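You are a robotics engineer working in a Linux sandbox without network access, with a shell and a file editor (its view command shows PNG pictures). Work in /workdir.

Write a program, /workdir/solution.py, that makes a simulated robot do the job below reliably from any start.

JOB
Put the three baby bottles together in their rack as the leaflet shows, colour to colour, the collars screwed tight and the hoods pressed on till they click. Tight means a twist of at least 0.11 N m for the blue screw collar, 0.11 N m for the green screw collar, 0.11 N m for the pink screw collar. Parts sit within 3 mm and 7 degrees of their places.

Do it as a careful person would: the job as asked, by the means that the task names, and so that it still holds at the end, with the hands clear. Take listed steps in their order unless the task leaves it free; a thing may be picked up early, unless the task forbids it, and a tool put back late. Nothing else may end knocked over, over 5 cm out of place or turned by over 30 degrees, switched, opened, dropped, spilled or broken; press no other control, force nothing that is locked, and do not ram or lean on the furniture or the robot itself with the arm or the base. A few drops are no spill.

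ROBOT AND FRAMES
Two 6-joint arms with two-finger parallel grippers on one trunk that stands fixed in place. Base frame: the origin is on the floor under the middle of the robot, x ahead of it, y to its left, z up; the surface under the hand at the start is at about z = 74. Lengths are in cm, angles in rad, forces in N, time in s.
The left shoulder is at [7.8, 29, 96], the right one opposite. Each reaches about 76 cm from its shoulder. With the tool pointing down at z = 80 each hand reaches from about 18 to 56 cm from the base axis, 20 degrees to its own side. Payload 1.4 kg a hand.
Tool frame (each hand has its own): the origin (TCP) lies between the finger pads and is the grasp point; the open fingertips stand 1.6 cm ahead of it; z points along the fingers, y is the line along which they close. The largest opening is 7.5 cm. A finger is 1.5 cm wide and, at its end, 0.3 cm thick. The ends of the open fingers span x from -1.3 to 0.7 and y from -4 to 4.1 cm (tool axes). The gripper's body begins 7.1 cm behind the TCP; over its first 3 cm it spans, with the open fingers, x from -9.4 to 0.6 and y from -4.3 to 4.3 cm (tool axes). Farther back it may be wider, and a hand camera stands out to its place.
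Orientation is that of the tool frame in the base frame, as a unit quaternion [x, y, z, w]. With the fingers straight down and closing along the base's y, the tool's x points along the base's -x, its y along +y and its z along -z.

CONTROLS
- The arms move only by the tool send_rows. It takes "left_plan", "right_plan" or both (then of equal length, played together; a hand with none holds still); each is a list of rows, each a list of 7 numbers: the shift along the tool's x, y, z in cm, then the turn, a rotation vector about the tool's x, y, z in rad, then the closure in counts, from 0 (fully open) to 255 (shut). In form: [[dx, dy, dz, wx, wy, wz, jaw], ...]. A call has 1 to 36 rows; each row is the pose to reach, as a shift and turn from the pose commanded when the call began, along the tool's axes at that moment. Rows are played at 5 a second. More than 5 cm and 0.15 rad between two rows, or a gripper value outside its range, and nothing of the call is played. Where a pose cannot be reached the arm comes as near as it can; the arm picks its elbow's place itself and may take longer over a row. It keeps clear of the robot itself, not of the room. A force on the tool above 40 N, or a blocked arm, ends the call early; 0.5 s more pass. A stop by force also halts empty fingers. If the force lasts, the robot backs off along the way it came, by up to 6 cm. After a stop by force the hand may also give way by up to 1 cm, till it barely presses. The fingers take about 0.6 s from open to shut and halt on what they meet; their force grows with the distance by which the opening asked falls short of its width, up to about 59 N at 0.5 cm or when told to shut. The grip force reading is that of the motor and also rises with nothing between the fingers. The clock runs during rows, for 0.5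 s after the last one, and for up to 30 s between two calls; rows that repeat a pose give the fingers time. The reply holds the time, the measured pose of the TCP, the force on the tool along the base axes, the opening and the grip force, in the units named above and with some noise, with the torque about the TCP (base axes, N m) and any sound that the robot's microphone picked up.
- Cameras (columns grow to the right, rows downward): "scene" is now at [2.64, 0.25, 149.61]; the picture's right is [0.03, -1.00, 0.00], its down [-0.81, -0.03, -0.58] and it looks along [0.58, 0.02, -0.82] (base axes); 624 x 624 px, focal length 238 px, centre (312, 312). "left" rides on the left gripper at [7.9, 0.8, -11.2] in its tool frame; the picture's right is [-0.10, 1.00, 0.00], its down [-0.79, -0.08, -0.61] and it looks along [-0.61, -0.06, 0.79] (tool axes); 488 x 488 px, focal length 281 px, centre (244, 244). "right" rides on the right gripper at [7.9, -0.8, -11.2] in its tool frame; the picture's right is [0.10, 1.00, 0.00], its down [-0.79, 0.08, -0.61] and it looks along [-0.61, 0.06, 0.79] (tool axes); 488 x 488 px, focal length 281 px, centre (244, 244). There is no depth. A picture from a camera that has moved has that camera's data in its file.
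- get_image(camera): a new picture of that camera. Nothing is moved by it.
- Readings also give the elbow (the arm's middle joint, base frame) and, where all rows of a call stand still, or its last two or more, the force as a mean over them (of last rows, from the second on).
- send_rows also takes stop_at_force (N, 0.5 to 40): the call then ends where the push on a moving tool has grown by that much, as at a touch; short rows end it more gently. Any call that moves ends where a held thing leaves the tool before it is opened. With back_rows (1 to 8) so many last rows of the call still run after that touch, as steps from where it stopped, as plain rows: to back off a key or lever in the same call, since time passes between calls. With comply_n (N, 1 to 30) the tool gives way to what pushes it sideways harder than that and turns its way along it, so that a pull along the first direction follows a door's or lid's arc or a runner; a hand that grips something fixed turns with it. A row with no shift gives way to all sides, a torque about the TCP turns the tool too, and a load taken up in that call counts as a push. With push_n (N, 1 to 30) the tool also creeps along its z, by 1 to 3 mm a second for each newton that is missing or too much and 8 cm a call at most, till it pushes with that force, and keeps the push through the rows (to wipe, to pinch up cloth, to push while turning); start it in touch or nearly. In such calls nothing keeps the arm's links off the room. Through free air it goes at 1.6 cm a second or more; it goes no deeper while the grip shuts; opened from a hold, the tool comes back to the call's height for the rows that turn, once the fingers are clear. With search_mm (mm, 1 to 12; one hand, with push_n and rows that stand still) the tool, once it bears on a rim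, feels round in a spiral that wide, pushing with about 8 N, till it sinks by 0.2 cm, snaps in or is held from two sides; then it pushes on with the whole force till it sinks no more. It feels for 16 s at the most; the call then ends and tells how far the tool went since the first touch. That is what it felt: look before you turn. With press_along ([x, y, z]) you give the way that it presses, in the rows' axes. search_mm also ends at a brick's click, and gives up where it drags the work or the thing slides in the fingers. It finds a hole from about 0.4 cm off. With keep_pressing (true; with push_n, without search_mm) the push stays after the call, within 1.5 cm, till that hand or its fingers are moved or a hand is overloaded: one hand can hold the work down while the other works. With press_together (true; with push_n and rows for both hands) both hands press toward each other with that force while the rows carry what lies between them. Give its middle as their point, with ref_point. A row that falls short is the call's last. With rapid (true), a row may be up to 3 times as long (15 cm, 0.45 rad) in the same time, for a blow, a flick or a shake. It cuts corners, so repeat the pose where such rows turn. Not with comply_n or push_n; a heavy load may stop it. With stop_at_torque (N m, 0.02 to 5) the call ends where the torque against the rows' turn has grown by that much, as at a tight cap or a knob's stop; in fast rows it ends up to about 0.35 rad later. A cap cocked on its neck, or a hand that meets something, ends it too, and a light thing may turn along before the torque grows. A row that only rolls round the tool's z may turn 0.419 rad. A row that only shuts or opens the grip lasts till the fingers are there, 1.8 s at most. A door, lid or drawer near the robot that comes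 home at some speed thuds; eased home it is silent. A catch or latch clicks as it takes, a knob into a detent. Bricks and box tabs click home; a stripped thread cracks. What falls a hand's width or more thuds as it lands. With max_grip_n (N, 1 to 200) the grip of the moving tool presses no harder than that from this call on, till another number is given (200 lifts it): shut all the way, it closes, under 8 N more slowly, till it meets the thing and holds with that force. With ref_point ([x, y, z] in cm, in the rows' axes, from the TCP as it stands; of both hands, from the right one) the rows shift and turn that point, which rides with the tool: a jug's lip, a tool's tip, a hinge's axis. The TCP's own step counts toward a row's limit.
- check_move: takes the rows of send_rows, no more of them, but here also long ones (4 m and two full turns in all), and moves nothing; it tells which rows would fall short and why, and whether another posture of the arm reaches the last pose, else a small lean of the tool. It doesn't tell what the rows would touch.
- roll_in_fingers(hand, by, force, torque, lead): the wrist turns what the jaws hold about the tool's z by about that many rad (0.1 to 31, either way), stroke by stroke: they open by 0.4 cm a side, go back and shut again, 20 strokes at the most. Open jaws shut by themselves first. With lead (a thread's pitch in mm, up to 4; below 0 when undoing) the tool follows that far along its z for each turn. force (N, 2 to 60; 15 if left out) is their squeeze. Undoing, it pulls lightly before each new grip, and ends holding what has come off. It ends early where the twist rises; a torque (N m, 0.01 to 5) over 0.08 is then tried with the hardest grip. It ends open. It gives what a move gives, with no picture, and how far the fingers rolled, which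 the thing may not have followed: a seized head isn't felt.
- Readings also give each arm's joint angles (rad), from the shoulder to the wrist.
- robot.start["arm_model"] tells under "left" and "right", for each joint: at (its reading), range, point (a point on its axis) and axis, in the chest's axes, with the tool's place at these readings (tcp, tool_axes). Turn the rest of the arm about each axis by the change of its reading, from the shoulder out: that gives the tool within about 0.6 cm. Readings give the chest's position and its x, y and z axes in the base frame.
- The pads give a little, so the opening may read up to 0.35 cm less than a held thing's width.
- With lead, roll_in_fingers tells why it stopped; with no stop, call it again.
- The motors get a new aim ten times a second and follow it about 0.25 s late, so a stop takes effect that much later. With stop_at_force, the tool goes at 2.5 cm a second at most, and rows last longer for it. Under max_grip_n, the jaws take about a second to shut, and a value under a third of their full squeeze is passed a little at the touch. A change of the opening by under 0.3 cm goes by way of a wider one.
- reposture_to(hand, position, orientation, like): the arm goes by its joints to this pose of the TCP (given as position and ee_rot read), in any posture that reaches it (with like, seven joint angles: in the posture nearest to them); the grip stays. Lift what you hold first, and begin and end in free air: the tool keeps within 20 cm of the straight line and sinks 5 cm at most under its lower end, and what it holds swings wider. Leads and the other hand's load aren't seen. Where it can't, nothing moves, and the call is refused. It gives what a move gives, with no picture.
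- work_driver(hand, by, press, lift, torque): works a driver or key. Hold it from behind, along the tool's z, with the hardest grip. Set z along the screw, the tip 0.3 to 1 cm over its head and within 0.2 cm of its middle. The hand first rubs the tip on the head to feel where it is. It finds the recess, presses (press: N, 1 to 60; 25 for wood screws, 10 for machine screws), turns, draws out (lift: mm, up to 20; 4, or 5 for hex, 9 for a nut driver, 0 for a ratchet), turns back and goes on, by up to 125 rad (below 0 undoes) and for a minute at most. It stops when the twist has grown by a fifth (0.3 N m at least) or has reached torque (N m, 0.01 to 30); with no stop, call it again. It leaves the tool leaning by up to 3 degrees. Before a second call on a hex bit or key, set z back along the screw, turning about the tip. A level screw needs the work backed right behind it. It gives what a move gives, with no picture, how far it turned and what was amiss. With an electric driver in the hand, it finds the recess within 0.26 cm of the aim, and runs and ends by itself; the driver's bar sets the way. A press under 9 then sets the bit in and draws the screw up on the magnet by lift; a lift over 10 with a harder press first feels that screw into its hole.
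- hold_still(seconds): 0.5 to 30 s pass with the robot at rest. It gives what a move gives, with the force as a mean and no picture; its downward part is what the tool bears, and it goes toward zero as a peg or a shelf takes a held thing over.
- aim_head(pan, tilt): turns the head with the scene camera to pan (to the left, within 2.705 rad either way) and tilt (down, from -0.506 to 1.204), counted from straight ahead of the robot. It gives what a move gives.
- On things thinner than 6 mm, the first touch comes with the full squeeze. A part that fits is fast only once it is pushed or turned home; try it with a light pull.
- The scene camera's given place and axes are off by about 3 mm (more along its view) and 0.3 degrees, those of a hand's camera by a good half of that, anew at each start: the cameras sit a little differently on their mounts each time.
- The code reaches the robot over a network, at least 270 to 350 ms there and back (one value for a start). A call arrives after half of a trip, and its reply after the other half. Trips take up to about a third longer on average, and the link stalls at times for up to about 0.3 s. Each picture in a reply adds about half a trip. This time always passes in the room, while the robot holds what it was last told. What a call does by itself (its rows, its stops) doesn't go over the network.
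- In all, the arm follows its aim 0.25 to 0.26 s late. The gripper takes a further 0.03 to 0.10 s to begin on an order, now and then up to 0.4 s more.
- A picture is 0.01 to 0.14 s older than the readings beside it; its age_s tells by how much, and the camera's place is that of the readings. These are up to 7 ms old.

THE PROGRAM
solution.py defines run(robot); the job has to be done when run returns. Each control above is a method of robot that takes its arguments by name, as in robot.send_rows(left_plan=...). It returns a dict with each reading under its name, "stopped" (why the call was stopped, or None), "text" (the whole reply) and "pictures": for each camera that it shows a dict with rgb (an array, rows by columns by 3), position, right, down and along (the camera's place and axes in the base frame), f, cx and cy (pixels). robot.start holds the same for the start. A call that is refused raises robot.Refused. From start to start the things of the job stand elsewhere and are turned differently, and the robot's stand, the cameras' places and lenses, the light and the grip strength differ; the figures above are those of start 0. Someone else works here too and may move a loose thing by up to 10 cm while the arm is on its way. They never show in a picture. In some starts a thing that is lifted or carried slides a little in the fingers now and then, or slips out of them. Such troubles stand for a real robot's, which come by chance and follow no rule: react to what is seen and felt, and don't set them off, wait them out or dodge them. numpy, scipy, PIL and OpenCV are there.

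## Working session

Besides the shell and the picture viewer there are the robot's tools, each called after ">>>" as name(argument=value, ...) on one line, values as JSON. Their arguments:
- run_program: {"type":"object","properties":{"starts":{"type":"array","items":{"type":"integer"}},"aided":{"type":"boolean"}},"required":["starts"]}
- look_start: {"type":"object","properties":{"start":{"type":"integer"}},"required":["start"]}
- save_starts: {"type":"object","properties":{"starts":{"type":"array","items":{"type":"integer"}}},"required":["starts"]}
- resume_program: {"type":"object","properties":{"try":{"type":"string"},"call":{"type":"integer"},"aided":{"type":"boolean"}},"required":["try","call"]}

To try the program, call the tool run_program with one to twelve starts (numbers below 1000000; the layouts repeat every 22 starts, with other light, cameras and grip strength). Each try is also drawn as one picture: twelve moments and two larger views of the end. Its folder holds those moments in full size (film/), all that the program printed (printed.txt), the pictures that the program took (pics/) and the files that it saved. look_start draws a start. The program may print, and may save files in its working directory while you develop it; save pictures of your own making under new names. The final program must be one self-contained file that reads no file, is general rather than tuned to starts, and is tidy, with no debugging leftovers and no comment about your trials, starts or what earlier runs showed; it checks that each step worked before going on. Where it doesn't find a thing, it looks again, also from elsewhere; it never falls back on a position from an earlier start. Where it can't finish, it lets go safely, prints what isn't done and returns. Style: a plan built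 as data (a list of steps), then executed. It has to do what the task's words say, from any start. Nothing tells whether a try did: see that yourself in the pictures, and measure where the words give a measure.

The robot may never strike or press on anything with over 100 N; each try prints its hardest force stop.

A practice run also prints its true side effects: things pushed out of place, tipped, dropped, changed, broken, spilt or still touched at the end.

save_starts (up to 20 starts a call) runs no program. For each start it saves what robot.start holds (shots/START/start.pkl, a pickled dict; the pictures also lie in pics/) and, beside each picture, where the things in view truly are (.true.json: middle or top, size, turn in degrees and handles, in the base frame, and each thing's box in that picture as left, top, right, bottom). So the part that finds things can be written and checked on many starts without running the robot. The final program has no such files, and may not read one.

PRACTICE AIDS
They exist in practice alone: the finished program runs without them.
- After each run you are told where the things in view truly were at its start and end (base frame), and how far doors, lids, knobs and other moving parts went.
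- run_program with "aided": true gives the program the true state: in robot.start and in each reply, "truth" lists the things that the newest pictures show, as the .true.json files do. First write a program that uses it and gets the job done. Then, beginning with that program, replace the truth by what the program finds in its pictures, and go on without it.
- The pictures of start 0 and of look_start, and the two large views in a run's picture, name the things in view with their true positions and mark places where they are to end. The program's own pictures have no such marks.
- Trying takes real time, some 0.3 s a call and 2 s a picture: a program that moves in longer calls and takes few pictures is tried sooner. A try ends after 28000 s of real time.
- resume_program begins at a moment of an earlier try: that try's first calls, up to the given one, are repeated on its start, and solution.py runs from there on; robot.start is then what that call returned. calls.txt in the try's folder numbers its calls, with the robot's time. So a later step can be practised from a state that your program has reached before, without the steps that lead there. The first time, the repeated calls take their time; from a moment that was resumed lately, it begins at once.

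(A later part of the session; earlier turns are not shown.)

```bash
cd /workdir && cat src/45_find.py src/50_arm.py
```

```text
# ---------------------------------------------------------------------------
# Finding the furniture and the loose parts in pictures.
# ---------------------------------------------------------------------------

RING_PITCH, POST_PITCH = 9.3, 9.5

# The ways in which a part can rest: the tilt of its axis (degrees) and how unlikely that is.
STANCES = {
    "bottle": [(0, 0), (90, 0.02), (180, 0.05)],
    "tube": [(78.5, 0), (180, 0.05)],
    "insert": [(0, 0), (180, 0.01), (85, 0.04)],
    "teat": [(0, 0), (106, 0.04)],
    "collar": [(0, 0), (180, 0.04), (90, 0.04)],
    "hood": [(0, 0), (180, 0.07), (90, 0.06)],
}


def find_flat(view, thing, span, turn_span=0.1):
    """Slide and turn a piece of furniture, within these spans, to where the picture shows it best."""
    for blur, step, turn in ((2.5, 1.0, 0.07), (1.3, 0.4, 0.025), (0.7, 0.15, 0.008)):
        points, tangents, tints = view.outline(thing, spacing=3)
        normals = view.normals(apply(thing.local, points), tangents @ axes(thing.local).T)[1]
        steps, turns = (size * np.arange(-round(limit / size), round(limit / size) + 1) for size, limit in ((step, span), (turn, turn_span)))
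        poses = displaced(thing.local, grid(steps, steps, [0], [0], [0], turns))
        scores = np.concatenate([view.agreement(view.project(apply(part, points)), normals, tints, blur).mean(1)
                                 for part in np.array_split(poses, 1 + len(poses) // 400)])
        thing.local, span, turn_span = poses[scores.argmax()], 2 * step, turn
    return scores.max()


def floor_under(points, furniture):
    """The height of the table, or of the board or plate on it, under each point."""
    floor = np.full(points.shape[:-1], TABLE)
    for thing in furniture:
        inside = (abs(apply(inv(thing.local), points)[..., :2]) < thing.shape.half[:2]).all(-1)
        floor[inside] = TABLE + thing.shape.height
    return floor


def rested(shape, poses, furniture):
    """The poses, raised or lowered till the shape just touches the floor."""
    points = apply(poses, np.vstack([shape.rims, shape.skin]))
    return shift(0, 0, (floor_under(points, furniture) - points[..., 2]).max(-1)) @ poses


def on_the_level(shape, poses, furniture):
    feet = apply(poses, shape.rims[::3])
    return np.ptp(floor_under(feet + 0.4 * unit(feet - feet.mean(-2, keepdims=True)), furniture), axis=-1) == 0


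def settled(kind, poses, furniture):
    """The poses as the floor would have them: clear of any step, a part takes one of its stances."""
    shape, stances, axis = SHAPES[kind], rad([tilt for tilt, _ in STANCES[kind]]), poses[..., :3, 2]
    centre, tilt = shift(0, 0, shape.ball[0]), angle_between(axis, UP)
    turn = (stances[abs(tilt[..., None] - stances).argmin(-1)] - tilt) * on_the_level(shape, poses, furniture)
    moves = np.concatenate([0 * axis, unit(np.cross(UP, axis)) * turn[..., None]], -1)
    return rested(shape, displaced(poses @ centre, moves) @ inv(centre), furniture)


def stance_poses(kind):
    """Every resting attitude of a part, with its ball at the origin, and how unlikely each is."""
    rows = np.array([(heading, rad(tilt), odds) for tilt, odds in STANCES[kind]
                     for heading in np.linspace(0, 2 * np.pi, 24 if 0 < tilt < 180 else 1, endpoint=False)])
    return rot(2, rows[:, 0]) @ rot(1, rows[:, 1]) @ shift(0, 0, -SHAPES[kind].ball[0]), rows[:, 2]


class Finder:
    """Looks for loose parts in a few pictures; known things hide what lies behind them."""

    def __init__(self, views, furniture, known, spots):
        self.views, self.furniture, self.known = views, furniture, list(known)
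        self.spots = spots + UP * (floor_under(spots, furniture) - spots[:, 2])[:, None]
        self.random = np.random.default_rng(0)

    def blobs(self, thing, height):
        """How much a ball of the thing's tint seems to float at this height over each spot."""
        centres, tints = self.spots + height * UP, thing.pieces[0].tints
        tint = tints[BAND if thing.shape.band else BODY]
        turns = np.linspace(0, 2 * np.pi, 12, endpoint=False)
        normals = np.stack([np.cos(turns), np.sin(turns)], 1)
        total, weights = np.zeros(len(centres)), np.full(len(centres), 2.0)
        for view in self.views:
            shown = np.flatnonzero(view.shows(centres))
            if len(shown):
                scale, pixels = view.scale(centres[shown]), view.project(centres[shown])[:, None]
                rim = thing.shape.ball[1] * scale[:, None, None] * normals
                like = likeness(unlikeness(view.blurred(2.5)[1], tint), tint).astype("f4")
                filled = sum(share * view.sample(like, pixels + part * rim) for part, share in ((0.45, 0.35), (0.8, 0.35), (1.4, -0.7)))
                rimmed = view.agreement(pixels + rim, normals, tints[BODY], view.blur_for(centres[shown].mean(0), 0.2 * thing.shape.ball[1]))
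                total[shown] += np.minimum(scale, 8) * (filled * (1 if thing.shape.band else 0.5) + rimmed).mean(1)
                weights[shown] += np.minimum(scale, 8)
        return total / weights

    def witnesses(self, point):
        """The pictures that show a point best."""
        around = point + grid([-2, 2], [-2, 2], [0])
        worth = [(view.shows(around) & ~view.hidden(around, self.known)).mean() ** 2 * min(view.scale(point), 10) for view in self.views]
        return [self.views[k] for k in np.argsort(worth)[::-1][:3] if worth[k] > 0.2 * max(worth)]

    def scores(self, thing, poses, views, length, slide=0):
        """The mean agreement of the thing's edges at each of some poses close to its own."""
        total, count = np.zeros(len(poses)), 12.0
        for view in views:
            points, tangents, tints = view.outline(thing, self.known, 3.0 if length < 0.3 else 4.5)
            if len(points):
                normals = view.normals(apply(thing.local, points), tangents @ axes(thing.local).T)[1]
                slides = grid(*[np.arange(-slide, slide + 1)] * 2) * 0.08 * view.scale(thing.middle())
                pixels = view.project(apply(poses, points)) + slides[:, None, None]
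                weights = np.where(tints.any(1), 1, 0.5)
                total += (view.agreement(pixels, normals, tints, view.blur_for(thing.middle(), length)) @ weights).max(0)
                count += weights.sum()
        return total / count

    def polish(self, thing, views):
        """Shift and tilt a thing on the floor till it fits best; it prefers to lie low."""
        centre = shift(0, 0, thing.shape.ball[0])
        for size, length in ((1, 0.35), (0.6, 0.35), (0.5, 0.18), (0.25, 0.18)):
            moves = self.random.normal(size=(90, 6)) * size * [0.4, 0.4, 0, 0.12, 0.12, 0.1] * np.minimum(np.arange(90), 1)[:, None]
            moves[::2, 3:5] = 0
            poses = settled(thing.kind, displaced(thing.local @ centre, moves) @ inv(centre), self.furniture)
            thing.local = poses[(self.scores(thing, poses, views, length) - 0.12 * pos(poses @ centre)[:, 2]).argmax()]
        return self.score(thing, views)

    def score(self, thing, views):
        return self.scores(thing, thing.local[None], views, 0.15, slide=3)[0]

    def taken(self, points, radius):
        """Whether a ball of this radius at each point would sit in a known thing."""
        taken = np.zeros(points.shape[:-1], bool)
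        for thing in self.known:
            for piece in thing.pieces:
                if isinstance(piece.shape, Lathe):
                    height, size = piece.shape.ball or (2.0, piece.shape.radius)
                    local = apply(inv(thing.pose() @ piece.offset), points.reshape(-1, 3)).reshape(points.shape)
                    taken |= (norm(local - height * UP) < 0.7 * (size + radius)) | piece.shape.holds(local)
        return taken

    def best_at(self, kind, colour, centres):
        """The best fit of a part whose ball is about over the centre given for each of its stances, with its score."""
        views, trials = self.witnesses(centres.mean(0) + 2 * UP), []
        for attitude, odds, centre in zip(*stance_poses(kind), centres):
            thing = Thing(kind, rested(SHAPES[kind], shift(centre) @ attitude, self.furniture), colour)
            poses = shift(grid(*[np.arange(-2, 3) * 0.2 * thing.shape.ball[1]] * 2, [0])) @ thing.local
            scores = self.scores(thing, poses, views, 0.35)
            thing.local = poses[scores.argmax()]
            trials.append((scores.max() - odds, odds, thing))
        trials = sorted(trials, key=lambda trial: -trial[0])[:4]
        return max(((self.polish(thing, views) - odds, thing) for score, odds, thing in trials if score >= trials[0][0] - 0.08),
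                   key=lambda trial: trial[0])

    def band_fits(self, thing):
        """Whether the thing's band, if it has one, shows the thing's own colour."""
        if not thing.shape.band:
            return True
        points, tint = apply(thing.local, Lathe.circles([(thing.shape.radius + 0.02, np.mean(thing.shape.band))], 0.4)), np.zeros(2)
        for view in self.witnesses(thing.middle()):
            tint += (view.shows(points) & ~view.hidden(points, self.known + [thing])) @ view.sample(view.tones, view.project(points))[:, 1:]
        return thing.colour == max(COLOURS, key=lambda colour: unit(np.array(TINTS[colour])) @ tint)

    def find(self, kind, colour, count=1, least=0.36):
        """Up to count parts of one sort."""
        probe, trials = Thing(kind, np.eye(4), colour), []
        heights = np.round(-apply(stance_poses(kind)[0], probe.shape.rims)[..., 2].min(1) * 2) / 2
        maps = {height: self.blobs(probe, height) * ~self.taken(self.spots + height * UP, probe.shape.ball[1]) for height in set(heights)}
        best = np.max(list(maps.values()), 0)
        for _ in range(12 + 8 * count):
            if best.max() < 0.05 or sum(score > 0.55 for score, _ in trials) >= count:
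                break
            near = np.flatnonzero(norm((self.spots - self.spots[best.argmax()])[:, :2]) < 2.5)
            best[near] = 0
            score, thing = self.best_at(kind, colour, self.spots[[near[maps[height][near].argmax()] for height in heights]])
            if 0.3 < score < 0.5:
                second = self.best_at(kind, colour, np.tile(thing.point(thing.shape.ball[0]) * [1, 1, 0] + TABLE * UP, (len(heights), 1)))
                score, thing = max((score, thing), second, key=lambda trial: trial[0])
            ball = thing.point(thing.shape.ball[0])
            rivals = [trial for trial in trials if norm(trial[1].point(thing.shape.ball[0]) - ball) < 1.5 * thing.shape.ball[1]
                      or norm(trial[1].middle() - thing.middle()) < 2]
            free = norm((self.spots - ball)[:, :2]).min() < 1 and not self.taken(ball, thing.shape.ball[1])
            if score > max([least] + [rival for rival, _ in rivals]) and free and self.band_fits(thing):
                trials = [trial for trial in trials if trial not in rivals] + [(score, thing)]
        trials.sort(key=lambda trial: -trial[0])
        self.known += [thing for _, thing in trials[:count]]
        return [thing for _, thing in trials[:count]]
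# ---------------------------------------------------------------------------
# An arm: where its tool truly is, and how to move it in spite of its friction.
# ---------------------------------------------------------------------------

ERROR_SPREAD = np.r_[rad([0.7, 4, 5, 5, 1.0, 3.5]), [0.2] * 15, [0.15] * 3, [rad(0.5)] * 3]
STIFFNESS = np.array([72, 72, 72, 17.5, 9, 9.0])
STICK_SLIP = np.array([0.002, 0.004, 0.006, 0.003, 0.0025, 0.003])
SUBSETS = grid(*[(0, 1)] * 6)
SHOULDER = np.eye(6)[1]
OPEN = 7.5

# A joint trails its motor's reading by the play of its gear and by a share of the lead that the command has.
PLAY = np.array([0.00215, 0, 0, 0, 0, 0])
GIVE = np.array([0.05, 0.058, 0.02, 0.03, 0.08, 0.07])


class Arm:
    def __init__(self, robot, name, side):
        self.robot, self.name, self.side, self.partner = robot, name, side, None
        self.base = np.array([6.0, 30.0 * side, 96.0])
        self.error = np.zeros(len(ERROR_SPREAD))
        self.mount = Mount()
        self.held = self.work = None
        self.gripped = self.doubt = self.jaw = 0.0
        self.reading = self.command = self.play = np.zeros(6)
        self.extra_lead, self.lessons = np.zeros((2, 2, 6))
        self.read(robot.start, lost=True)
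        self.seen_at = self.q
        self.camera = inv(forward(self.base, self.reading)) @ camera_pose(robot.start["pictures"][name])
        self.spheres = np.vstack([HAND_SPHERES, [8.4, 0.8 * side, -11.9, 1.75]])
        self.extremes = np.vstack([grid([0.7, -0.8], [-0.38, 0.38], [1.6], [0]), grid([-9], [-3.6, 3.6], [-6.4], [1.1]), self.spheres[-1]])

    def read(self, reply, lost=False):
        """Take in a reply; lost means that the robot has put the measured pose in place of its command."""
        angles = np.delete(reply[self.name + "_joint angles"], 2)
        q = (angles - [0, 0, 0, 0, np.pi / 2, 0]) * [-self.side, 1, 1, 1, -self.side, -self.side]
        J = jacobian(self.base, q)[:3]
        q += J.T @ np.linalg.solve(J @ J.T + 400 * np.eye(3), reply[self.name + "_position"] - pos(forward(self.base, q)))
        self.play, self.reading = np.clip(self.play + q - self.reading, -PLAY, PLAY), q
        if lost:
            self.command, self.adrift = q, True
        self.q = q - self.play - GIVE * (self.command - q)
        self.width = reply[self.name + "_grip_width"]
        self.force = np.array(reply[self.name + "_wrist_force"])
        self.torque = np.array(reply[self.name + "_wrist_torque"])
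        if self.work and ("snap" in reply["text"] or "click" in reply["text"]):
            self.work.clicked = True

    # The tool's true pose follows from offsets of the joints, a smooth field and a local rest.

    def error_prior(self):
        """The offsets of the joints mostly turn the tool: in the usual posture they shift it little."""
        cov = np.diag(ERROR_SPREAD ** 2)
        link = np.pad(jacobian(self.base, np.array([0, 0.3, 1.75, 1.05, 0, 0]))[:3], ((0, 0), (0, len(cov) - 6)))
        return cov - cov @ link.T @ np.linalg.solve(link @ cov @ link.T + 0.4 ** 2 * np.eye(3), link @ cov)

    def field(self, q):
        M = np.zeros(q.shape[:-1] + (6, len(ERROR_SPREAD) - 6))
        terms = [1 + 0 * q[..., 0], q[..., 0] + 0.3 * self.side, 2 * (q[..., 1:4].sum(-1) - 2.6), q[..., 4], q[..., 2] - 1.4]
        M[..., :3, :-6] = np.concatenate([axes(rot(2, q[..., 0])) * term[..., None, None] for term in terms], -1)
        M[..., -6:] = np.eye(6)
        return M

    def error_map(self, q):
        return np.concatenate([jacobian(self.base, q + self.error[:6]), self.field(q)], -1)

    def nudge(self, d):
        self.error = self.error + d

    def age(self, estimate):
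        """The local rest holds only near the posture where it was seen."""
        moved = difference(forward(self.base, self.seen_at), forward(self.base, self.q))
        keep = np.ones(len(self.error))
        keep[-6:] = np.exp(-(0.3 + norm(moved[:3]) + 20 * norm(moved[3:])) / 25)
        self.error = self.error * keep
        estimate.loosen(self, ERROR_SPREAD * np.sqrt(1 - keep ** 2), keep)
        self.seen_at = self.q

    def tool(self, q=None):
        q = self.q if q is None else q
        return displaced(forward(self.base, q + self.error[:6]), self.field(q) @ self.error[6:])

    def solve(self, T):
        """The joint angles at which the tool truly is at T, and their margin."""
        q, margin = backward(self.base, T)
        for _ in range(2):
            q, margin = backward(self.base, displaced(T, -self.field(q) @ self.error[6:]))
            q = q - self.error[:6]
        return q, np.minimum(margin, slack(q))

    def links(self, q):
        """Spheres along the upper arm, the forearm and the wrist."""
        joints = skeleton(self.base, q + self.error[:6])
        spots = [(0, 0.6, 4.5), (0, 0.8, 4.5), (0, 1, 6.5), (1, 0.2, 6.5), (1, 0.4, 5.5), (1, 0.6, 5), (1, 0.8, 4.5), (1, 1, 5), (2, 0.6, 4.5), (2, 1, 4)]
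        return np.stack([joints[..., k, :] * (1 - t) + joints[..., k + 1, :] * t for k, t, _ in spots], -2), np.array([r for *_, r in spots])

    def send(self, commands, jaws=None, **options):
        """Play commanded joint angles."""
        jaws = [self.jaw] * len(commands) if jaws is None else jaws
        rows, last = [], self.command
        for q, jaw in zip(np.clip(commands, JOINT_LOW + [0, 0, 0.3, 0, 0, 0], JOINT_HIGH), jaws):
            step = difference(forward(self.base, last), forward(self.base, q))
            pieces = int(max(norm(step[:3]) / 4.6, norm(step[3:]) / 0.14)) + 1
            rows += [(last + (q - last) * k / pieces, jaw) for k in range(1, pieces + 1)]
            last = q
        for start in range(0, len(rows), 36):
            joints, jaws = zip(*rows[start:start + 36])
            steps = inv(forward(self.base, self.command)) @ forward(self.base, np.array(joints))
            plan = np.c_[pos(steps), turn_vector(axes(steps)), jaws].tolist()
            reply = self.robot.send_rows(**{self.name + "_plan": plan}, **options)
            self.command, self.jaw = joints[-1], jaws[-1]
            stopped = reply["stopped"] or ("short by" in reply["text"] and "out of reach")
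            self.read(reply, lost=bool(stopped))
            if stopped:
                self.partner.read(reply, lost=True)
                raise Trouble(f"the {self.name} arm was stopped: {stopped}")

    def anchor(self):
        """Where the robot's command is known only roughly, set it anew."""
        if self.adrift:
            pose, self.command, self.adrift = forward(self.base, self.reading), self.reading, False
            self.read(self.robot.reposture_to(hand=self.name, position=pos(pose).tolist(), orientation=Rotation.from_matrix(axes(pose)).as_quat().tolist()))

    def lead(self, q, heading):
        """How far ahead of each joint its command has to be for it to slide that way (0: to stay put)."""
        reach = norm(skeleton(0, q)[:, :2])
        friction = np.array([5.9, max(14, 0.66 * reach[2]), 16.5, 12.5 + 0.7 * abs(reach[3] - reach[2]), 11.5 + 6 * abs(q[4]), 13.8])
        sag = np.array([0, -2.5, -4, 0.5, 0, 0])
        back, ahead = self.extra_lead
        return (sag + heading * friction) * (1 + GIVE) / 1000 + heading * PLAY + (back * (1 - heading) + ahead * (1 + heading)) / 2

    def load(self, q, force):
        """How far beyond q the command has to lie for the TCP to push with this force."""
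        return np.asarray(force) @ jacobian(self.base, q + self.error[:6])[..., :3, :] * (1 + GIVE) / STIFFNESS / 100

    def follow(self, path, load=0.0, jaws=None, rest=1, free=True):
        """Move the joints along path; from a short, free move, learn what lead they turned out to need."""
        before, last, heading, commands = self.q, self.q, np.zeros(6), []
        far = abs(path[-1] - before).max() > 0.25
        if far:
            self.extra_lead, self.lessons = 0.6 * self.extra_lead, 0 * self.lessons
        for q in path:
            moving = abs(q - last) > 0.0008
            heading, last = np.where(moving, np.sign(q - last), heading), np.where(moving, q, last)
            commands.append(q + self.lead(q, heading))
        commands = list(np.array(commands) + load)
        self.send(commands + commands[-1:] * rest, None if jaws is None else list(jaws) + list(jaws[-1:]) * rest)
        if free and not far:
            driven, stuck = np.array([heading < 0, heading > 0]), abs(self.q - before) < 0.3 * abs(path[-1] - before)
            gain = np.where(stuck, 0.65, np.maximum(1 / (1.5 + self.lessons), 0.3))
            self.extra_lead = np.clip(self.extra_lead + driven * gain * np.clip(path[-1] - self.q, -0.012, 0.012), -0.02, 0.02)
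            self.lessons = self.lessons + driven

    def joint_path(self, waypoints):
        """Rows through joint waypoints, easing in and out."""
        waypoints = np.vstack([self.q, waypoints])
        dense = np.vstack([np.linspace(a, b, 12, endpoint=False) for a, b in zip(waypoints[:-1], waypoints[1:])] + [waypoints[-1:]])
        poses = forward(self.base, dense)
        steps = difference(poses[:-1], poses[1:])
        length = np.r_[0, np.cumsum(np.maximum(norm(steps[:, :3]) / 4.2, norm(steps[:, 3:]) / 0.125) + 1e-6)]
        pace = np.ones(int(length[-1]) + 2)
        pace[[0, -1]] = 0.5
        marks = np.cumsum(pace) / pace.sum() * length[-1]
        return np.stack([np.interp(marks, length, column) for column in dense.T], 1)

    def straight(self, goal, step=1.0):
        """Joint angles along the straight way from the tool's pose to goal, slowing down at the end."""
        start = self.tool()
        d = difference(start, goal)
        pace = np.r_[np.ones(int(max(norm(d[:3]) / step, norm(d[3:]) / 0.1)) + 1), 0.55, 0.2]
        path, margin = self.solve(displaced(start, d * (np.cumsum(pace) / pace.sum())[:, None]))
        if margin.min() < 0:
            raise Trouble("the way is out of reach")
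        return path

    def withdraw(self, way):
        """Shift the tool by way, or by as much of that as is within reach."""
        path, margin = self.solve(shift(np.linspace(0, 1, 3 + int(norm(way) / 1.2))[1:, None] * way) @ self.tool())
        path = path[np.cumprod(margin > 0.02) > 0]
        if len(path):
            self.follow(path)

    def settle(self, goal, tolerance, height, tries, point=(0, 0, 0), way=UP, free=True):
        """Creep up on goal with as few joints as will bring a point of the tool there; a miss along way counts as height."""
        weights = np.diag(1 / np.array([tolerance, tolerance, height, rad(2), rad(2), rad(5)]))
        weights[:2, 2] = -way[:2] / way[2] / tolerance
        for _ in range(tries):
            here = self.tool() @ shift(point)
            miss = weights @ difference(here, goal @ shift(point))
            if norm(miss) < 1:
                break
            J = weights @ difference(here, self.tool(self.q + 1e-4 * np.eye(6)) @ shift(point)).T / 1e-4
            parts = J * SUBSETS[:, None]
            moves = np.linalg.solve(np.swapaxes(parts, 1, 2) @ parts + 300 * np.eye(6), (miss @ parts)[..., None])[..., 0]
            cost = norm(miss - moves @ J.T) ** 2 + SUBSETS @ ((J * STICK_SLIP) ** 2).sum(0)
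            cost[slack(self.q + moves) < 0.02] = np.inf
            if not SUBSETS[cost.argmin()].any():
                break
            self.follow(self.q + moves[cost.argmin()] * np.array([[0.6], [1]]), rest=0, free=free)

    def arc(self, point):
        """How a point of the tool shifts as the shoulder alone turns, and that turn, for each cm that the point rises."""
        way = np.diff(pos(self.tool(self.q + np.outer([0, 1e-4], SHOULDER)) @ shift(point)), axis=0)[0]
        return way / way[2], 1e-4 / way[2] * SHOULDER

    def dip(self, point, depths):
        """Lower a point of the tool through these depths by the shoulder alone, till it bears on something."""
        start, turn = self.q[1], self.arc(point)[1][1]
        for k, depth in enumerate(depths):
            before = self.q[1]
            self.follow(self.q + np.outer([0.6, 1], SHOULDER) * (start - depth * turn - before), rest=0, free=False)
            if k and (before - self.q[1]) / turn < 0.4 * (depth - depths[k - 1]):
                break

    def sweep(self, path, force):
        """Bear down with this force, and go on doing so along path."""
        load = self.load(path, -force * UP)
        self.send(self.q + np.outer([0.25, 0.5, 0.75, 1], load[0]))
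        self.follow(path, load, free=False)

    def relax(self):
        """Take the strain out of the joints."""
        self.send(self.q + np.outer([0.6, 0.3, 0], self.command - self.q))

    def wriggle(self, goal, force):
        """Bear down toward goal with this force to spare, going round in small circles."""
        start, turns = self.tool(), np.linspace(0, 2, 13)[1:]
        moves = np.outer(np.minimum(turns, 1), difference(start, goal))
        moves[:, :2] += 0.25 * np.minimum(1, 2.5 - 2.5 * abs(turns - 1))[:, None] * rot(2, 2 * np.pi * turns)[:, :2, 0]
        path = self.solve(displaced(start, moves))[0]
        self.follow(np.vstack([path, path[-1] + 0.002 * SHOULDER]), self.load(self.q, -force * UP), free=False)

    def jaw_for(self, width):
        return float(np.clip(255 * (1 - (width - 0.05) / OPEN), 0, 255))

    def close(self, force):
        """Shut the fingers on whatever lies between them; a part that shifts under them may halt the first go."""
        for _ in range(2):
            with suppress(Trouble):
                return self.send([self.command] * 2, [255] * 2, max_grip_n=force)

    def open(self, width):
        """Open the fingers where the hand stands; the robot then takes the measured pose for its command."""
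        self.send([self.reading])
        self.command, self.adrift = self.reading, True
        self.send([self.command] * 2, [self.jaw_for(width)] * 2)
```

```bash
cd /workdir && cat src/60_world.py src/90_run.py; cat devhook.py
```

```text
# ---------------------------------------------------------------------------
# The world: the things, the room round them and ways that keep clear of both.
# ---------------------------------------------------------------------------

PLATFORM = Thing("platform", shift(3.5, 0, 60), pieces=[Piece(Slab(25, 88, 30))])
ON_TABLE = np.array([1, 1, 0.02, 0.003, 0.003, 0.02])
FRONT_EDGE, FAR = -22.3, 4.0


class World:
    def __init__(self, robot):
        self.robot = robot
        self.estimate = Estimate()
        self.arms = [Arm(robot, "left", 1), Arm(robot, "right", -1)]
        self.arms[0].partner, self.arms[1].partner = self.arms[::-1]
        self.head = Mount()
        self.things, self.furniture, self.room, self.walls = [], [], [PLATFORM], []
        self.floor = TABLE
        self.random = np.random.default_rng(0)
        self.estimate.reset(self.head, np.r_[0.3, 0.3, 0.4, rad([0.3] * 3)])
        for arm in self.arms:
            self.estimate.reset(arm, arm.error_prior())
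            self.estimate.reset(arm.mount, np.r_[[0.15] * 3, rad([0.17] * 3)])

    def add(self, thing, spread):
        self.things.append(thing)
        self.estimate.reset(thing, thing.scatter(spread))
        return thing

    def leeway(self, thing, spread):
        """The spread as it goes for a loose part: on the level, its height and its tilt are known."""
        return spread * ([1, 1, 0.2, 0.1, 0.1, 1] if on_the_level(thing.shape, thing.local, self.furniture) else 1)

    def furnish(self, view):
        """Find the rack, the two boards and the leaflet, and fence off the side wall; whether the rack was seen."""
        rings = [Piece(RING, (0, (1 - k) * RING_PITCH, 0), colour) for k, colour in enumerate(COLOURS)]
        rack = Thing("rack", shift(48, 0, TABLE), pieces=[Piece(PLATE)] + rings)
        if find_flat(view, rack, 26) < 0.2:
            return False
        self.rack = self.add(rack, 0.3 * ON_TABLE)
        self.furniture = [rack]
        for side in (1, -1):
            posts = [Piece(POST, (k * POST_PITCH, 0, 0)) for k in (-1, 0, 1) if side > 0]
            board = Thing("board", rack.local @ shift(0, 30 * side, 0), pieces=[Piece(BOARD, body="board")] + posts)
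            if find_flat(view, board, 10) > 0.2:
                self.furniture.append(self.add(board, 0.3 * ON_TABLE))
        fit = Fit(view, self.things, self.estimate)
        fit.refine((2, 2))
        fit.commit()
        self.walls = [(np.array([0, -1.0, 0]), -rack.local[1, 3] - 63)]
        self.leaflet = Thing("leaflet", rack.local @ shift(19.5, 0, 0.2) @ rot(1, rad(-61)) @ shift(15, 0, 0), pieces=[Piece(LEAFLET)])
        find_flat(view, self.leaflet, 18, 0.35)
        self.room.append(self.leaflet)
        return True

    def nearer_arm(self, point):
        return min(self.arms, key=lambda arm: norm(point - arm.base))

    def spots(self, step, margin=0):
        """Points all over the table round the furniture, but for those behind the leaflet."""
        spots = apply(self.rack.local, grid(np.arange(FRONT_EDGE - 1.6 * margin, 35 + margin, step), np.arange(-62 - 4 * margin, 62 + 3 * margin, step), [0]))
        behind = apply(inv(self.leaflet.local), spots)
        return spots[(behind[:, 0] < -LEAFLET.half[0] - 0.5) | (abs(behind[:, 1]) > LEAFLET.half[1] + 1)]

    def view(self, arm=None):
        name = arm.name if arm else "scene"
        if arm:
            arm.age(self.estimate)
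        return View(self.robot.get_image(camera=name)["pictures"][name], arm.mount if arm else self.head, arm)

    def align(self, view, doubted):
        """Fit a hand's picture; the doubted thing and others whose places are vague are searched for on their own."""
        fit = Fit(view, self.things, self.estimate)
        vague = [thing for thing in fit.things if thing is doubted or (thing.kind in SHAPES and len(fit.outlines[thing][0]) > 12 and
                 np.trace(self.estimate.of(thing)[:3, :3]) * view.scale(thing.middle()) ** 2 > 25)]
        fit.find_hand()
        fit.refine((4, 3), leave_out=vague)
        for thing in vague:
            fit.find_thing(thing)
        fit.refine((3, 3))
        fit.trace()
        fit.refine((2, 2), least=0.3)
        return fit

    def second_guess(self, fit, doubted, item, cov, merit, flip=np.eye(4)):
        """Fit the picture again with item freer by cov, or the doubted thing flipped, and keep that fit if it is clearly better."""
        found, before = fit.total, self.estimate.cov.copy()
        fit.nudge(-found)
        if doubted:
            doubted.local = doubted.local @ flip
        self.estimate.loosen(item, cov)
        wider = self.align(fit.view, doubted)
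        if merit(wider) > merit(fit) + 0.12:
            return wider
        wider.nudge(-wider.total)
        if doubted:
            doubted.local = doubted.local @ inv(flip)
        self.estimate.cov = before
        fit.nudge(found)
        return fit

    def look(self, arm, thing=None, spread=None, wider=(), either_way=False):
        """Correct the estimate by a picture. A thing may have moved by spread; if it matches poorly, by a wider one, or it is upside down."""
        def match(fit):
            return fit.support[thing]

        if thing:
            self.estimate.loosen(thing, thing.scatter(spread))
        fit = self.align(self.view(arm), thing)
        if fit.quality() < 0.7:
            cov = 0.5 * arm.error_prior() + np.diag(np.r_[np.zeros(21), [0.4] * 3, [0.02] * 3] ** 2)
            fit = self.second_guess(fit, thing, arm, cov, Fit.quality)
        if either_way and match(fit) < 0.8 and abs(unit(thing.middle() - fit.view.eye) @ thing.pose()[:3, 2]) < np.cos(rad(25)):
            fit = self.second_guess(fit, thing, thing, thing.scatter(spread), match, shift(0, 0, thing.shape.height) @ rot(0, np.pi))
        for spread, enough in zip(wider, (0.78, 0.5)):
            if match(fit) < enough:
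                fit = self.second_guess(fit, thing, thing, thing.scatter(spread), match)
        fit.commit()
        return fit

    @contextmanager
    def keeping_high(self):
        """While parts are unaccounted for, the hands stay above the height of the tallest."""
        for arm in self.arms:
            self.park(arm)
        self.floor = TABLE + SHAPES["bottle"].height
        try:
            yield
        finally:
            self.floor = TABLE

    def clearances(self, arm, q, width, held=None, ignore=()):
        """Gaps (cm) at the postures q: a column for the floor and one for each obstacle near; held are points in the tool's frame."""
        fingers = finger_points(FINGER_POINTS, width)
        hand = np.vstack([fingers, arm.spheres[:, :3]] + ([] if held is None else [held]))
        centres, sizes = arm.links(q)
        points = np.concatenate([apply(arm.tool(q), hand), centres], 1)
        radii = np.r_[np.zeros(len(fingers)), arm.spheres[:, 3], np.zeros(len(hand) - len(fingers) - len(arm.spheres)), sizes]
        gaps = [(points[..., 2] - self.floor - radii).min(1)]
        gaps += [(points @ normal - offset - radii * np.where(radii > 4, 1.5, 1)).min(1) for normal, offset in self.walls]
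        low, high = points.min((0, 1)), points.max((0, 1))
        for thing in self.things + self.room:
            if thing.holder or thing in ignore:
                continue
            gap = np.full(len(q), FAR)
            for piece in thing.pieces:
                shape, pose = piece.shape, thing.pose() @ piece.offset
                middle = apply(pose, shape.middle[None])[0]
                box = (abs(axes(pose)) @ shape.half if isinstance(shape, Slab) else shape.reach) + FAR
                if (middle + box + 6.5 > low).all() and (middle - box - 6.5 < high).all():
                    which, point = np.nonzero(abs(points[..., 2] - middle[2]) - radii < np.max(box * UP))
                    near = (abs(points[which, point] - middle) - radii[point, None] < box).all(1)
                    which, point = which[near], point[near]
                    column = gaps[0] if thing in self.furniture and piece is thing.pieces[0] else gap
                    np.minimum.at(column, which, shape.distance(apply(inv(pose), points[which, point])) - radii[point])
            if gap.min() < FAR:
                gaps.append(gap)
        return np.minimum(np.stack(gaps, 1), FAR)

    def apart(self, arm, q):
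        """The gap between an arm at the postures q and the other arm."""
        def bulk(arm, q):
            centres, sizes = arm.links(q)
            hand = apply(forward(arm.base, q), np.array([[0, 0, -1], [-4.4, 0, -7], [-4.4, 0, -14], [7, 0, -12]]))
            return np.concatenate([centres, hand], -2), np.r_[sizes, 5, 7, 4, 3.5]

        (mine, r), (theirs, s) = bulk(arm, q), bulk(arm.partner, arm.partner.q)
        return (norm(mine[:, :, None] - theirs) - r[:, None] - s).min((1, 2))

    def route(self, arm, goal, width):
        """Joint waypoints to goal that keep the arm and what it holds clear of everything."""
        held = apply(arm.held.local, arm.held.shape.skin) if arm.held else None
        ends = self.clearances(arm, np.array([arm.q, goal]), width, held).min(1)

        def shortfall(way):
            way = np.vstack([arm.q, way])
            counts = [int(abs((b - a) * [60, 50, 45, 25, 20, 12]).sum() / 2.5) + 2 for a, b in zip(way[:-1], way[1:])]
            q = np.vstack([np.linspace(a, b, n) for a, b, n in zip(way[:-1], way[1:], counts)])
            tcp = pos(forward(arm.base, q))
            needed = np.minimum(2.5, np.minimum(ends[0] + 0.2 * norm(tcp - tcp[0]), ends[1] + 0.2 * norm(tcp - tcp[-1])) - 0.25)
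            gaps = np.minimum(self.clearances(arm, q, width, held).min(1), self.apart(arm, q) - 1)
            return max((needed - gaps).max(), 0)

        def raised(q, height):
            lifted, margin = arm.solve(shift(0, 0, height) @ arm.tool(q))
            return lifted if margin > 0.05 else q - height / 55 * np.array([0, 1, 0, 0, 0, 0])

        ways = [[goal]]
        for a, b in sorted(grid([0, 4, 8, 13, 19], [0, 4, 8, 13, 19]).tolist(), key=sum)[1:]:
            ways.append([raised(arm.q, a)] * (a > 0) + [raised(goal, b)] * (b > 0) + [goal])
        for _ in range(40):
            a, b = raised(arm.q, self.random.uniform(3, 15)), raised(goal, self.random.uniform(3, 15))
            via = (a + b) / 2 + self.random.normal(size=6) * [0.15, 0.3, 0.3, 0.3, 0.3, 0.5] - [0, 0.25, 0, 0, 0, 0]
            ways.append([a, np.clip(via, JOINT_LOW + [0, 0.1, 0.6, 0.1, 0.1, 0.1], JOINT_HIGH - 0.1), b, goal])
        tried = []
        for way in ways:
            tried.append(shortfall(way))
            if tried[-1] == 0:
                return way
        if min(tried) > 0.7:
            raise Trouble("no free way was found")
        return ways[int(np.argmin(tried))]

    def travel(self, arm, goal, width=None):
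        """Go to a posture (or a pose of the tool) by a free way, the fingers opening to width meanwhile."""
        if goal.ndim == 2:
            goal, margin = arm.solve(goal)
            if margin < 0:
                raise Trouble("the place is out of reach")
        arm.anchor()
        path = arm.joint_path(self.route(arm, goal, max(arm.width, width or 0)))
        jaws = None if width is None else [arm.jaw] * (len(path) // 3) + [arm.jaw_for(width)] * (len(path) - len(path) // 3)
        arm.follow(path, jaws=jaws)

    def park(self, arm):
        posture = np.array([0.1 * arm.side, -0.45, 1.55, 1.35, 0, 0])
        if abs(arm.q - posture).max() > 0.1:
            self.travel(arm, posture)

    def peer(self, arm, target, far, lean, turn):
        """Look at a point from about this distance, lean and side (degrees); None if no free posture does that."""
        choices = grid(np.arange(-20, 71, 5), np.arange(-60, 61, 15), far * np.array([0.85, 1, 1.15]))
        out, camera = target - arm.base, np.array([7.9, 0.8 * arm.side, -11.2])
        tools = (shift(target) @ rot(2, np.arctan2(out[1], out[0]) + rad(choices[:, 1])) @ rot(1, np.pi - rad(choices[:, 0]))
                 @ shift(-camera - choices[:, 2:] * unit(np.array([-0.3, -0.03 * arm.side, 0.95]))))
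        q, margin = arm.solve(tools)
        order = np.argsort(abs(choices - [lean, turn, far]) @ [1, 0.7, 115 / far])
        for k in order[(margin[order] > 0.1) & (tools[order, 2, 3] > TABLE + 10)]:
            if self.clearances(arm, q[k:k + 1], OPEN).min() > 3.5 and self.apart(arm, q[k:k + 1])[0] > 3:
                with suppress(Trouble):
                    self.travel(arm, q[k], OPEN)
                return self.look(arm)

    def attach(self, arm, thing, spread):
        """A part goes with the fingers, which have pushed it to their middle."""
        local = inv(arm.tool()) @ thing.local
        thing.local = shift(0, local[1, 2] * (pos(local) @ local[:3, 2]) - local[1, 3], 0) @ local
        thing.holder, arm.held, arm.gripped = arm, thing, arm.width
        self.estimate.reset(thing, thing.scatter(spread))

    def detach(self, arm, pose, spread):
        thing = arm.held
        thing.local, thing.holder, arm.held = pose, None, None
        self.estimate.reset(thing, thing.scatter(spread))
# ---------------------------------------------------------------------------
# The plan, in the leaflet's order, and its execution.
# ---------------------------------------------------------------------------

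Step = namedtuple("Step", "skill kind colour")
LAYERS = [("seat", "bottle"), ("seat", "tube"), ("seat", "insert"), ("seat", "teat"),
          ("seat", "collar"), ("screw", "collar"), ("seat", "hood"), ("press", "hood")]
PLAN = [Step("secure", "tube", None)] + [Step(skill, kind, colour) for skill, kind in LAYERS for colour in COLOURS]
ATTEMPTS = 6


def attempt(job, skill, *arguments):
    """Carry out one skill; returns what went wrong, or None."""
    try:
        getattr(job, skill)(*arguments)
    except (Trouble, job.robot.Refused) as trouble:
        return trouble


def execute(job, plan):
    """Work through the plan; a step that fails twice is put off till the end of its layer. Returns the steps not done."""
    waiting, failures, undone = list(plan), Counter(), []
    while waiting:
        step = waiting.pop(0)
        if any(other.colour == step.colour for other in undone):
            undone.append(step)
        elif trouble := attempt(job, *step):
            print(f"{step.skill} {step.kind} ({step.colour}): {trouble}")
            failures[step] += 1
            if attempt(job, "free_hands"):
                attempt(job, "free_hands")
            if failures[step] == ATTEMPTS:
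                undone.append(step)
            else:
                waiting.insert(0 if failures[step] % 2 else sum(other[:2] == step[:2] for other in waiting), step)
    return undone


def run(robot):
    job = Job(robot)
    trouble = attempt(job, "survey")
    if trouble:
        print(f"survey: {trouble}")
    undone = execute(job, PLAN) if job.world.furniture else PLAN
    attempt(job, "finish")
    for step in undone:
        print(f"not done: {step.skill} {step.kind} ({step.colour})")
# ---- development hook ----
import pickle, os, time as _time, traceback, zlib
np.set_printoptions(precision=2, suppress=True, linewidth=200)
import sys as _sys, types as _types
_S = _types.ModuleType('S'); _sys.modules['S'] = _S
for _n, _v in list(globals().items()):
    if isinstance(_v, type) and _v.__module__ == __name__:
        _v.__module__ = 'S'; setattr(_S, _n, _v)
LOG = open('log.txt', 'a', buffering=1)
def log(*a): print(*a, file=LOG)
class Rec:
    def __init__(s, r, n=0): s.r = r; s.start = r.start; s.Refused = r.Refused; s.n = n; s.t = 0; s.truth = None; s.f = open('calls.pkl', 'ab')
    def __getattr__(s, k):
        def call(**a):
            try: r = getattr(s.r, k)(**a)
            except s.Refused as e: log(f'  #{s.n} !! REFUSED', k, e); raise
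            s.n += 1; s.t = r.get('time', s.t)
            if r.get('truth') and k == 'get_image': s.truth = r['truth']
            extra = [l for l in r['text'].split('\n') if not l.startswith(('left_', 'right_', 'time', 'chest', 'head', 'left joints', 'right joints', 'taken'))]
            if extra or r.get('stopped'): log(f'  #{s.n} t={s.t} !!', r.get('stopped') or '', *extra)
            s.last = r
            return r
        return call
def _shared(): return dict(SHAPES, RING=RING, POST=POST, PLATE=PLATE, BOARD=BOARD, LEAFLET=LEAFLET)
def snapshot(obj, name):
    ids = {id(v): k for k, v in _shared().items()}
    class P(pickle.Pickler):
        def persistent_id(s, o): return 'robot' if isinstance(o, Rec) else ids.get(id(o))
    with open(name, 'wb') as f: P(f).dump(obj)
def restore(name, robot=None):
    class U(pickle.Unpickler):
        def persistent_load(s, k): return robot if k == 'robot' else _shared()[k]
    return U(open(name, 'rb')).load()
def overlay(fit, rgb, sc=2):
    v = fit.view; im = cv2.resize(np.ascontiguousarray(rgb[..., ::-1]), None, fx=sc, fy=sc, interpolation=cv2.INTER_CUBIC)
    for t in fit.things:
        P = fit.edges(t)[0]
        if len(P):
            col = (0, 0, 255) if fit.support.get(t, 0) < .5 else (0, 255, 255)
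            for a, b in (v.project(P) + .5) * sc:
                if 0 <= a < im.shape[1] - 1 and 0 <= b < im.shape[0] - 1: im[int(b):int(b) + 2, int(a):int(a) + 2] = col
    return im
_follow = Arm.follow
def follow(s, path, load=0.0, *a, **k):
    q0, sag = s.q, s.extra_lead.copy(); _follow(s, path, load, *a, **k)
    pickle.dump(dict(n=s.robot.n, arm=s.name, q0=q0, path=np.array(path), cmd=s.command, q=s.q, sag=sag, reading=s.reading, load=load, F=s.force, T=s.torque, held=str(s.held)), s.robot.f); s.robot.f.flush()
    d = difference(s.tool(path[-1]), s.tool())
    log(f'  #{s.robot.n} t={s.robot.t} {s.name[0]} {len(path)}r at', pos(s.tool()), 'miss', d[:3], 'dq', np.round((s.q - path[-1]) * 1e3).astype(int), 'F', s.force, 'T', s.torque, 'w', s.width)
Arm.follow = follow
_view = World.view
PIC = [None]
def view(s, arm=None):
    os.makedirs('snap', exist_ok=True); rob = s.robot
    v = _view(s, arm); p = PIC[0] = rob.last['pictures'][arm.name if arm else 'scene']
    snapshot((s, arm, dict(p, rgb=cv2.imencode('.png', p['rgb'])[1]), rob.truth), f'snap/{rob.n:04d}.pkl')
    return v
World.view = view
_commit = Fit.commit
def tilt_of(T): return np.degrees(angle_between(T[:3, 2], UP))
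def commit(s):
    _commit(s); w = s.view; rob = ROBOT[0]
    cv2.imwrite(f'snap/{rob.n:04d}.jpg', overlay(s, PIC[0]['rgb']))
    msg = ''
    if w.arm:
        d = w.arm.error_map(w.q) @ s.total[s.estimate.blocks[w.arm]]; msg = f'{w.arm.name[0]} dp {d[:3]} dw {np.degrees(d[3:]).round(1)}'
    moved = [f'{t}:{s.total[s.estimate.blocks[t]][:3]}/{np.degrees(norm(s.total[s.estimate.blocks[t]][3:])):.0f}d s{s.support[t]:.2f}n{s.count[t]}' for t in sorted(s.things, key=lambda t: t is not FOCUS[0]) if t is FOCUS[0] or norm(s.total[s.estimate.blocks[t]][:3]) > .3]
    log(f'  #{rob.n} LOOK q={s.quality():.2f} n={sum(s.count.values())}', msg, *moved[:3], truth_note(FOCUS[0]))
Fit.commit = commit
ROBOT = [None]; FOCUS = [None]
def kind_of(n): return 'hood' if 'hood' in n else n.split()[-1]
def truth_note(thing):
    if thing is None: return ''
    c = [t for t in ROBOT[0].truth or [] if kind_of(t['name']) == thing.kind and norm(thing.middle() - t['centre']) < 4]
    return ' '.join(f"ERR {thing.middle() - t['centre']} t{tilt_of(thing.pose()):.0f}/{t['tilt']}" for t in c)
def wrap(cls, name, before=None, after=None):
    f = getattr(cls, name)
    def g(*a, **k):
        if before: before(*a)
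        r = f(*a, **k)
        if after: after(r, *a)
        return r
    setattr(cls, name, g)
def say(leg): return f"{leg.arm.name} lean {np.degrees(np.arctan2(-leg.grip[2,0],-leg.grip[2,2])):.0f} w{leg.width:.2f} d{leg.doubt:g} final {leg.final} fall {leg.fall:.2f} rest {pos(leg.rest)} t{tilt_of(leg.rest):.0f}"
def focus(j, t, leg, *a, what=''): FOCUS[0] = t; log(what, t, t.middle(), f't{tilt_of(t.pose()):.0f}', say(leg))
for _n in ('pick', 'set_down', 'set_in'): wrap(Job, _n, lambda *a, _n=_n: focus(*a, what=_n.upper()))
for _n in ('screw', 'press'): wrap(Job, _n, lambda j, k, c: FOCUS.__setitem__(0, j.stacks[c][k]))
wrap(Planner, 'cheapest', after=lambda r, p: r[0] > 7 and log(f'   plan {p.thing} cost {r[0]:.1f} legs {len(r[1])} sites {len(p.sites)}'))
wrap(Job, 'seek', after=lambda r, j, t, v, rad_, least: log(f'   seek {t} r{rad_} -> {r:.2f}', t.middle(), f't{tilt_of(t.pose()):.0f}'))
wrap(Job, 'sits', after=lambda r, j, t, c, *a: log('   sits', r, t, t.middle() - pos(j.seat_of(t.kind, c)) - t.shape.middle, f't{tilt_of(t.pose()):.1f}', *a))
wrap(Arm, 'dip', before=lambda a, p, d: a.held and log('   DIP', np.array(d), 'offset', JOB[0].offset_now(a.held)), after=lambda r, a, p, d: a.held and log('   dipped', JOB[0].offset_now(a.held)))
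wrap(Arm, 'wriggle', before=lambda a, g, f: log('   WRIGGLE'))
wrap(Job, 'draw_near', before=lambda j, t: (FOCUS.__setitem__(0, t), log('DRAW', t, t.middle())))
wrap(Job, 'inspect', after=lambda r, j, t: log('INSPECTED', t, t.middle(), f't{tilt_of(t.pose()):.0f}', truth_note(t)))
wrap(Job, 'let_go', before=lambda j, a: log('LET_GO', a.held))
JOB = [None]; COL = [None]
wrap(Job, 'enter', before=lambda j, t, leg, c, g: (JOB.__setitem__(0, j), COL.__setitem__(0, c)), after=lambda r, j, t, *a: log('   ENTER', t, r))
Job.offset_now = lambda j, t: t.point(0) - pos(j.seat_of(t.kind, COL[0]))
_second = World.second_guess
def second_guess(s, fit, doubted, item, cov, merit, *flip):
    m = merit(fit); r = _second(s, fit, doubted, item, cov, merit, *flip); log(f'   second guess {"FLIP " * len(flip)}{item if isinstance(item, Thing) else "arm"} {m:.2f} ->', f'{merit(r):.2f} TAKEN' if r is not fit else 'kept'); return r
World.second_guess = second_guess
wrap(Job, 'stance_at', after=lambda r, *a: log('   stance', r[0].name, f'lean {np.degrees(np.arccos(-r[1][2,2])):.0f}', np.degrees(r[2][[0, -1]])))
wrap(Arm, 'close', after=lambda r, a, f: log(f'  #{a.robot.n} closed', a.width, a.robot.last.get(a.name + '_grasp_force')))
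wrap(Job, 'search', after=lambda r, j, v: log('FOUND', *[f'{t}{t.middle()[:2].round().astype(int)}t{tilt_of(t.pose()):.0f}' for t in j.world.things if t.kind in SHAPES and not t.seated], 'MISSING', dict(j.missing())))
_attempt = attempt
def attempt(job, skill, *a):
    n = job.robot.n; log('STEP', skill, *a, f'#{n} t={job.robot.t} cpu={_time.process_time():.0f}')
    snapshot((job, (skill, *a)), f'step{n:04d}.pkl')
    r = _attempt(job, skill, *a)
    if r: log('TROUBLE', skill, *a, r); log(''.join(traceback.format_tb(r.__traceback__)[1:]).count('\n') and ' < '.join(f'{f.name}:{f.lineno}' for f in traceback.extract_tb(r.__traceback__) if f.name != 'g'))
    return r
_run = run
def run(robot):
    ROBOT[0] = Rec(robot)
    try: _run(ROBOT[0])
    except Exception as e: log('CRASH', traceback.format_exc()); print('CRASH', repr(e))
    log('END', f't={ROBOT[0].t} cpu={_time.process_time():.0f}', 'MB', __import__('resource').getrusage(0).ru_maxrss // 1024)
def resume(robot, run_, n, until=None):
    rob = ROBOT[0] = Rec(robot, n); job, step = restore(f'/workdir/runs/{run_}/step{n:04d}.pkl', rob)
    job.world.floor = TABLE
    if until is False: return job
    plan = [s for s in PLAN[max(0, (PLAN.index(step) - 1) // 3 * 3 + 1):until] if s.skill != 'seat' and PLAN.index(s) >= PLAN.index(step) or s.skill == 'seat' and s.kind not in job.stacks[s.colour]]
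    log('UNDONE', execute(job, plan)); attempt(job, 'finish')
```

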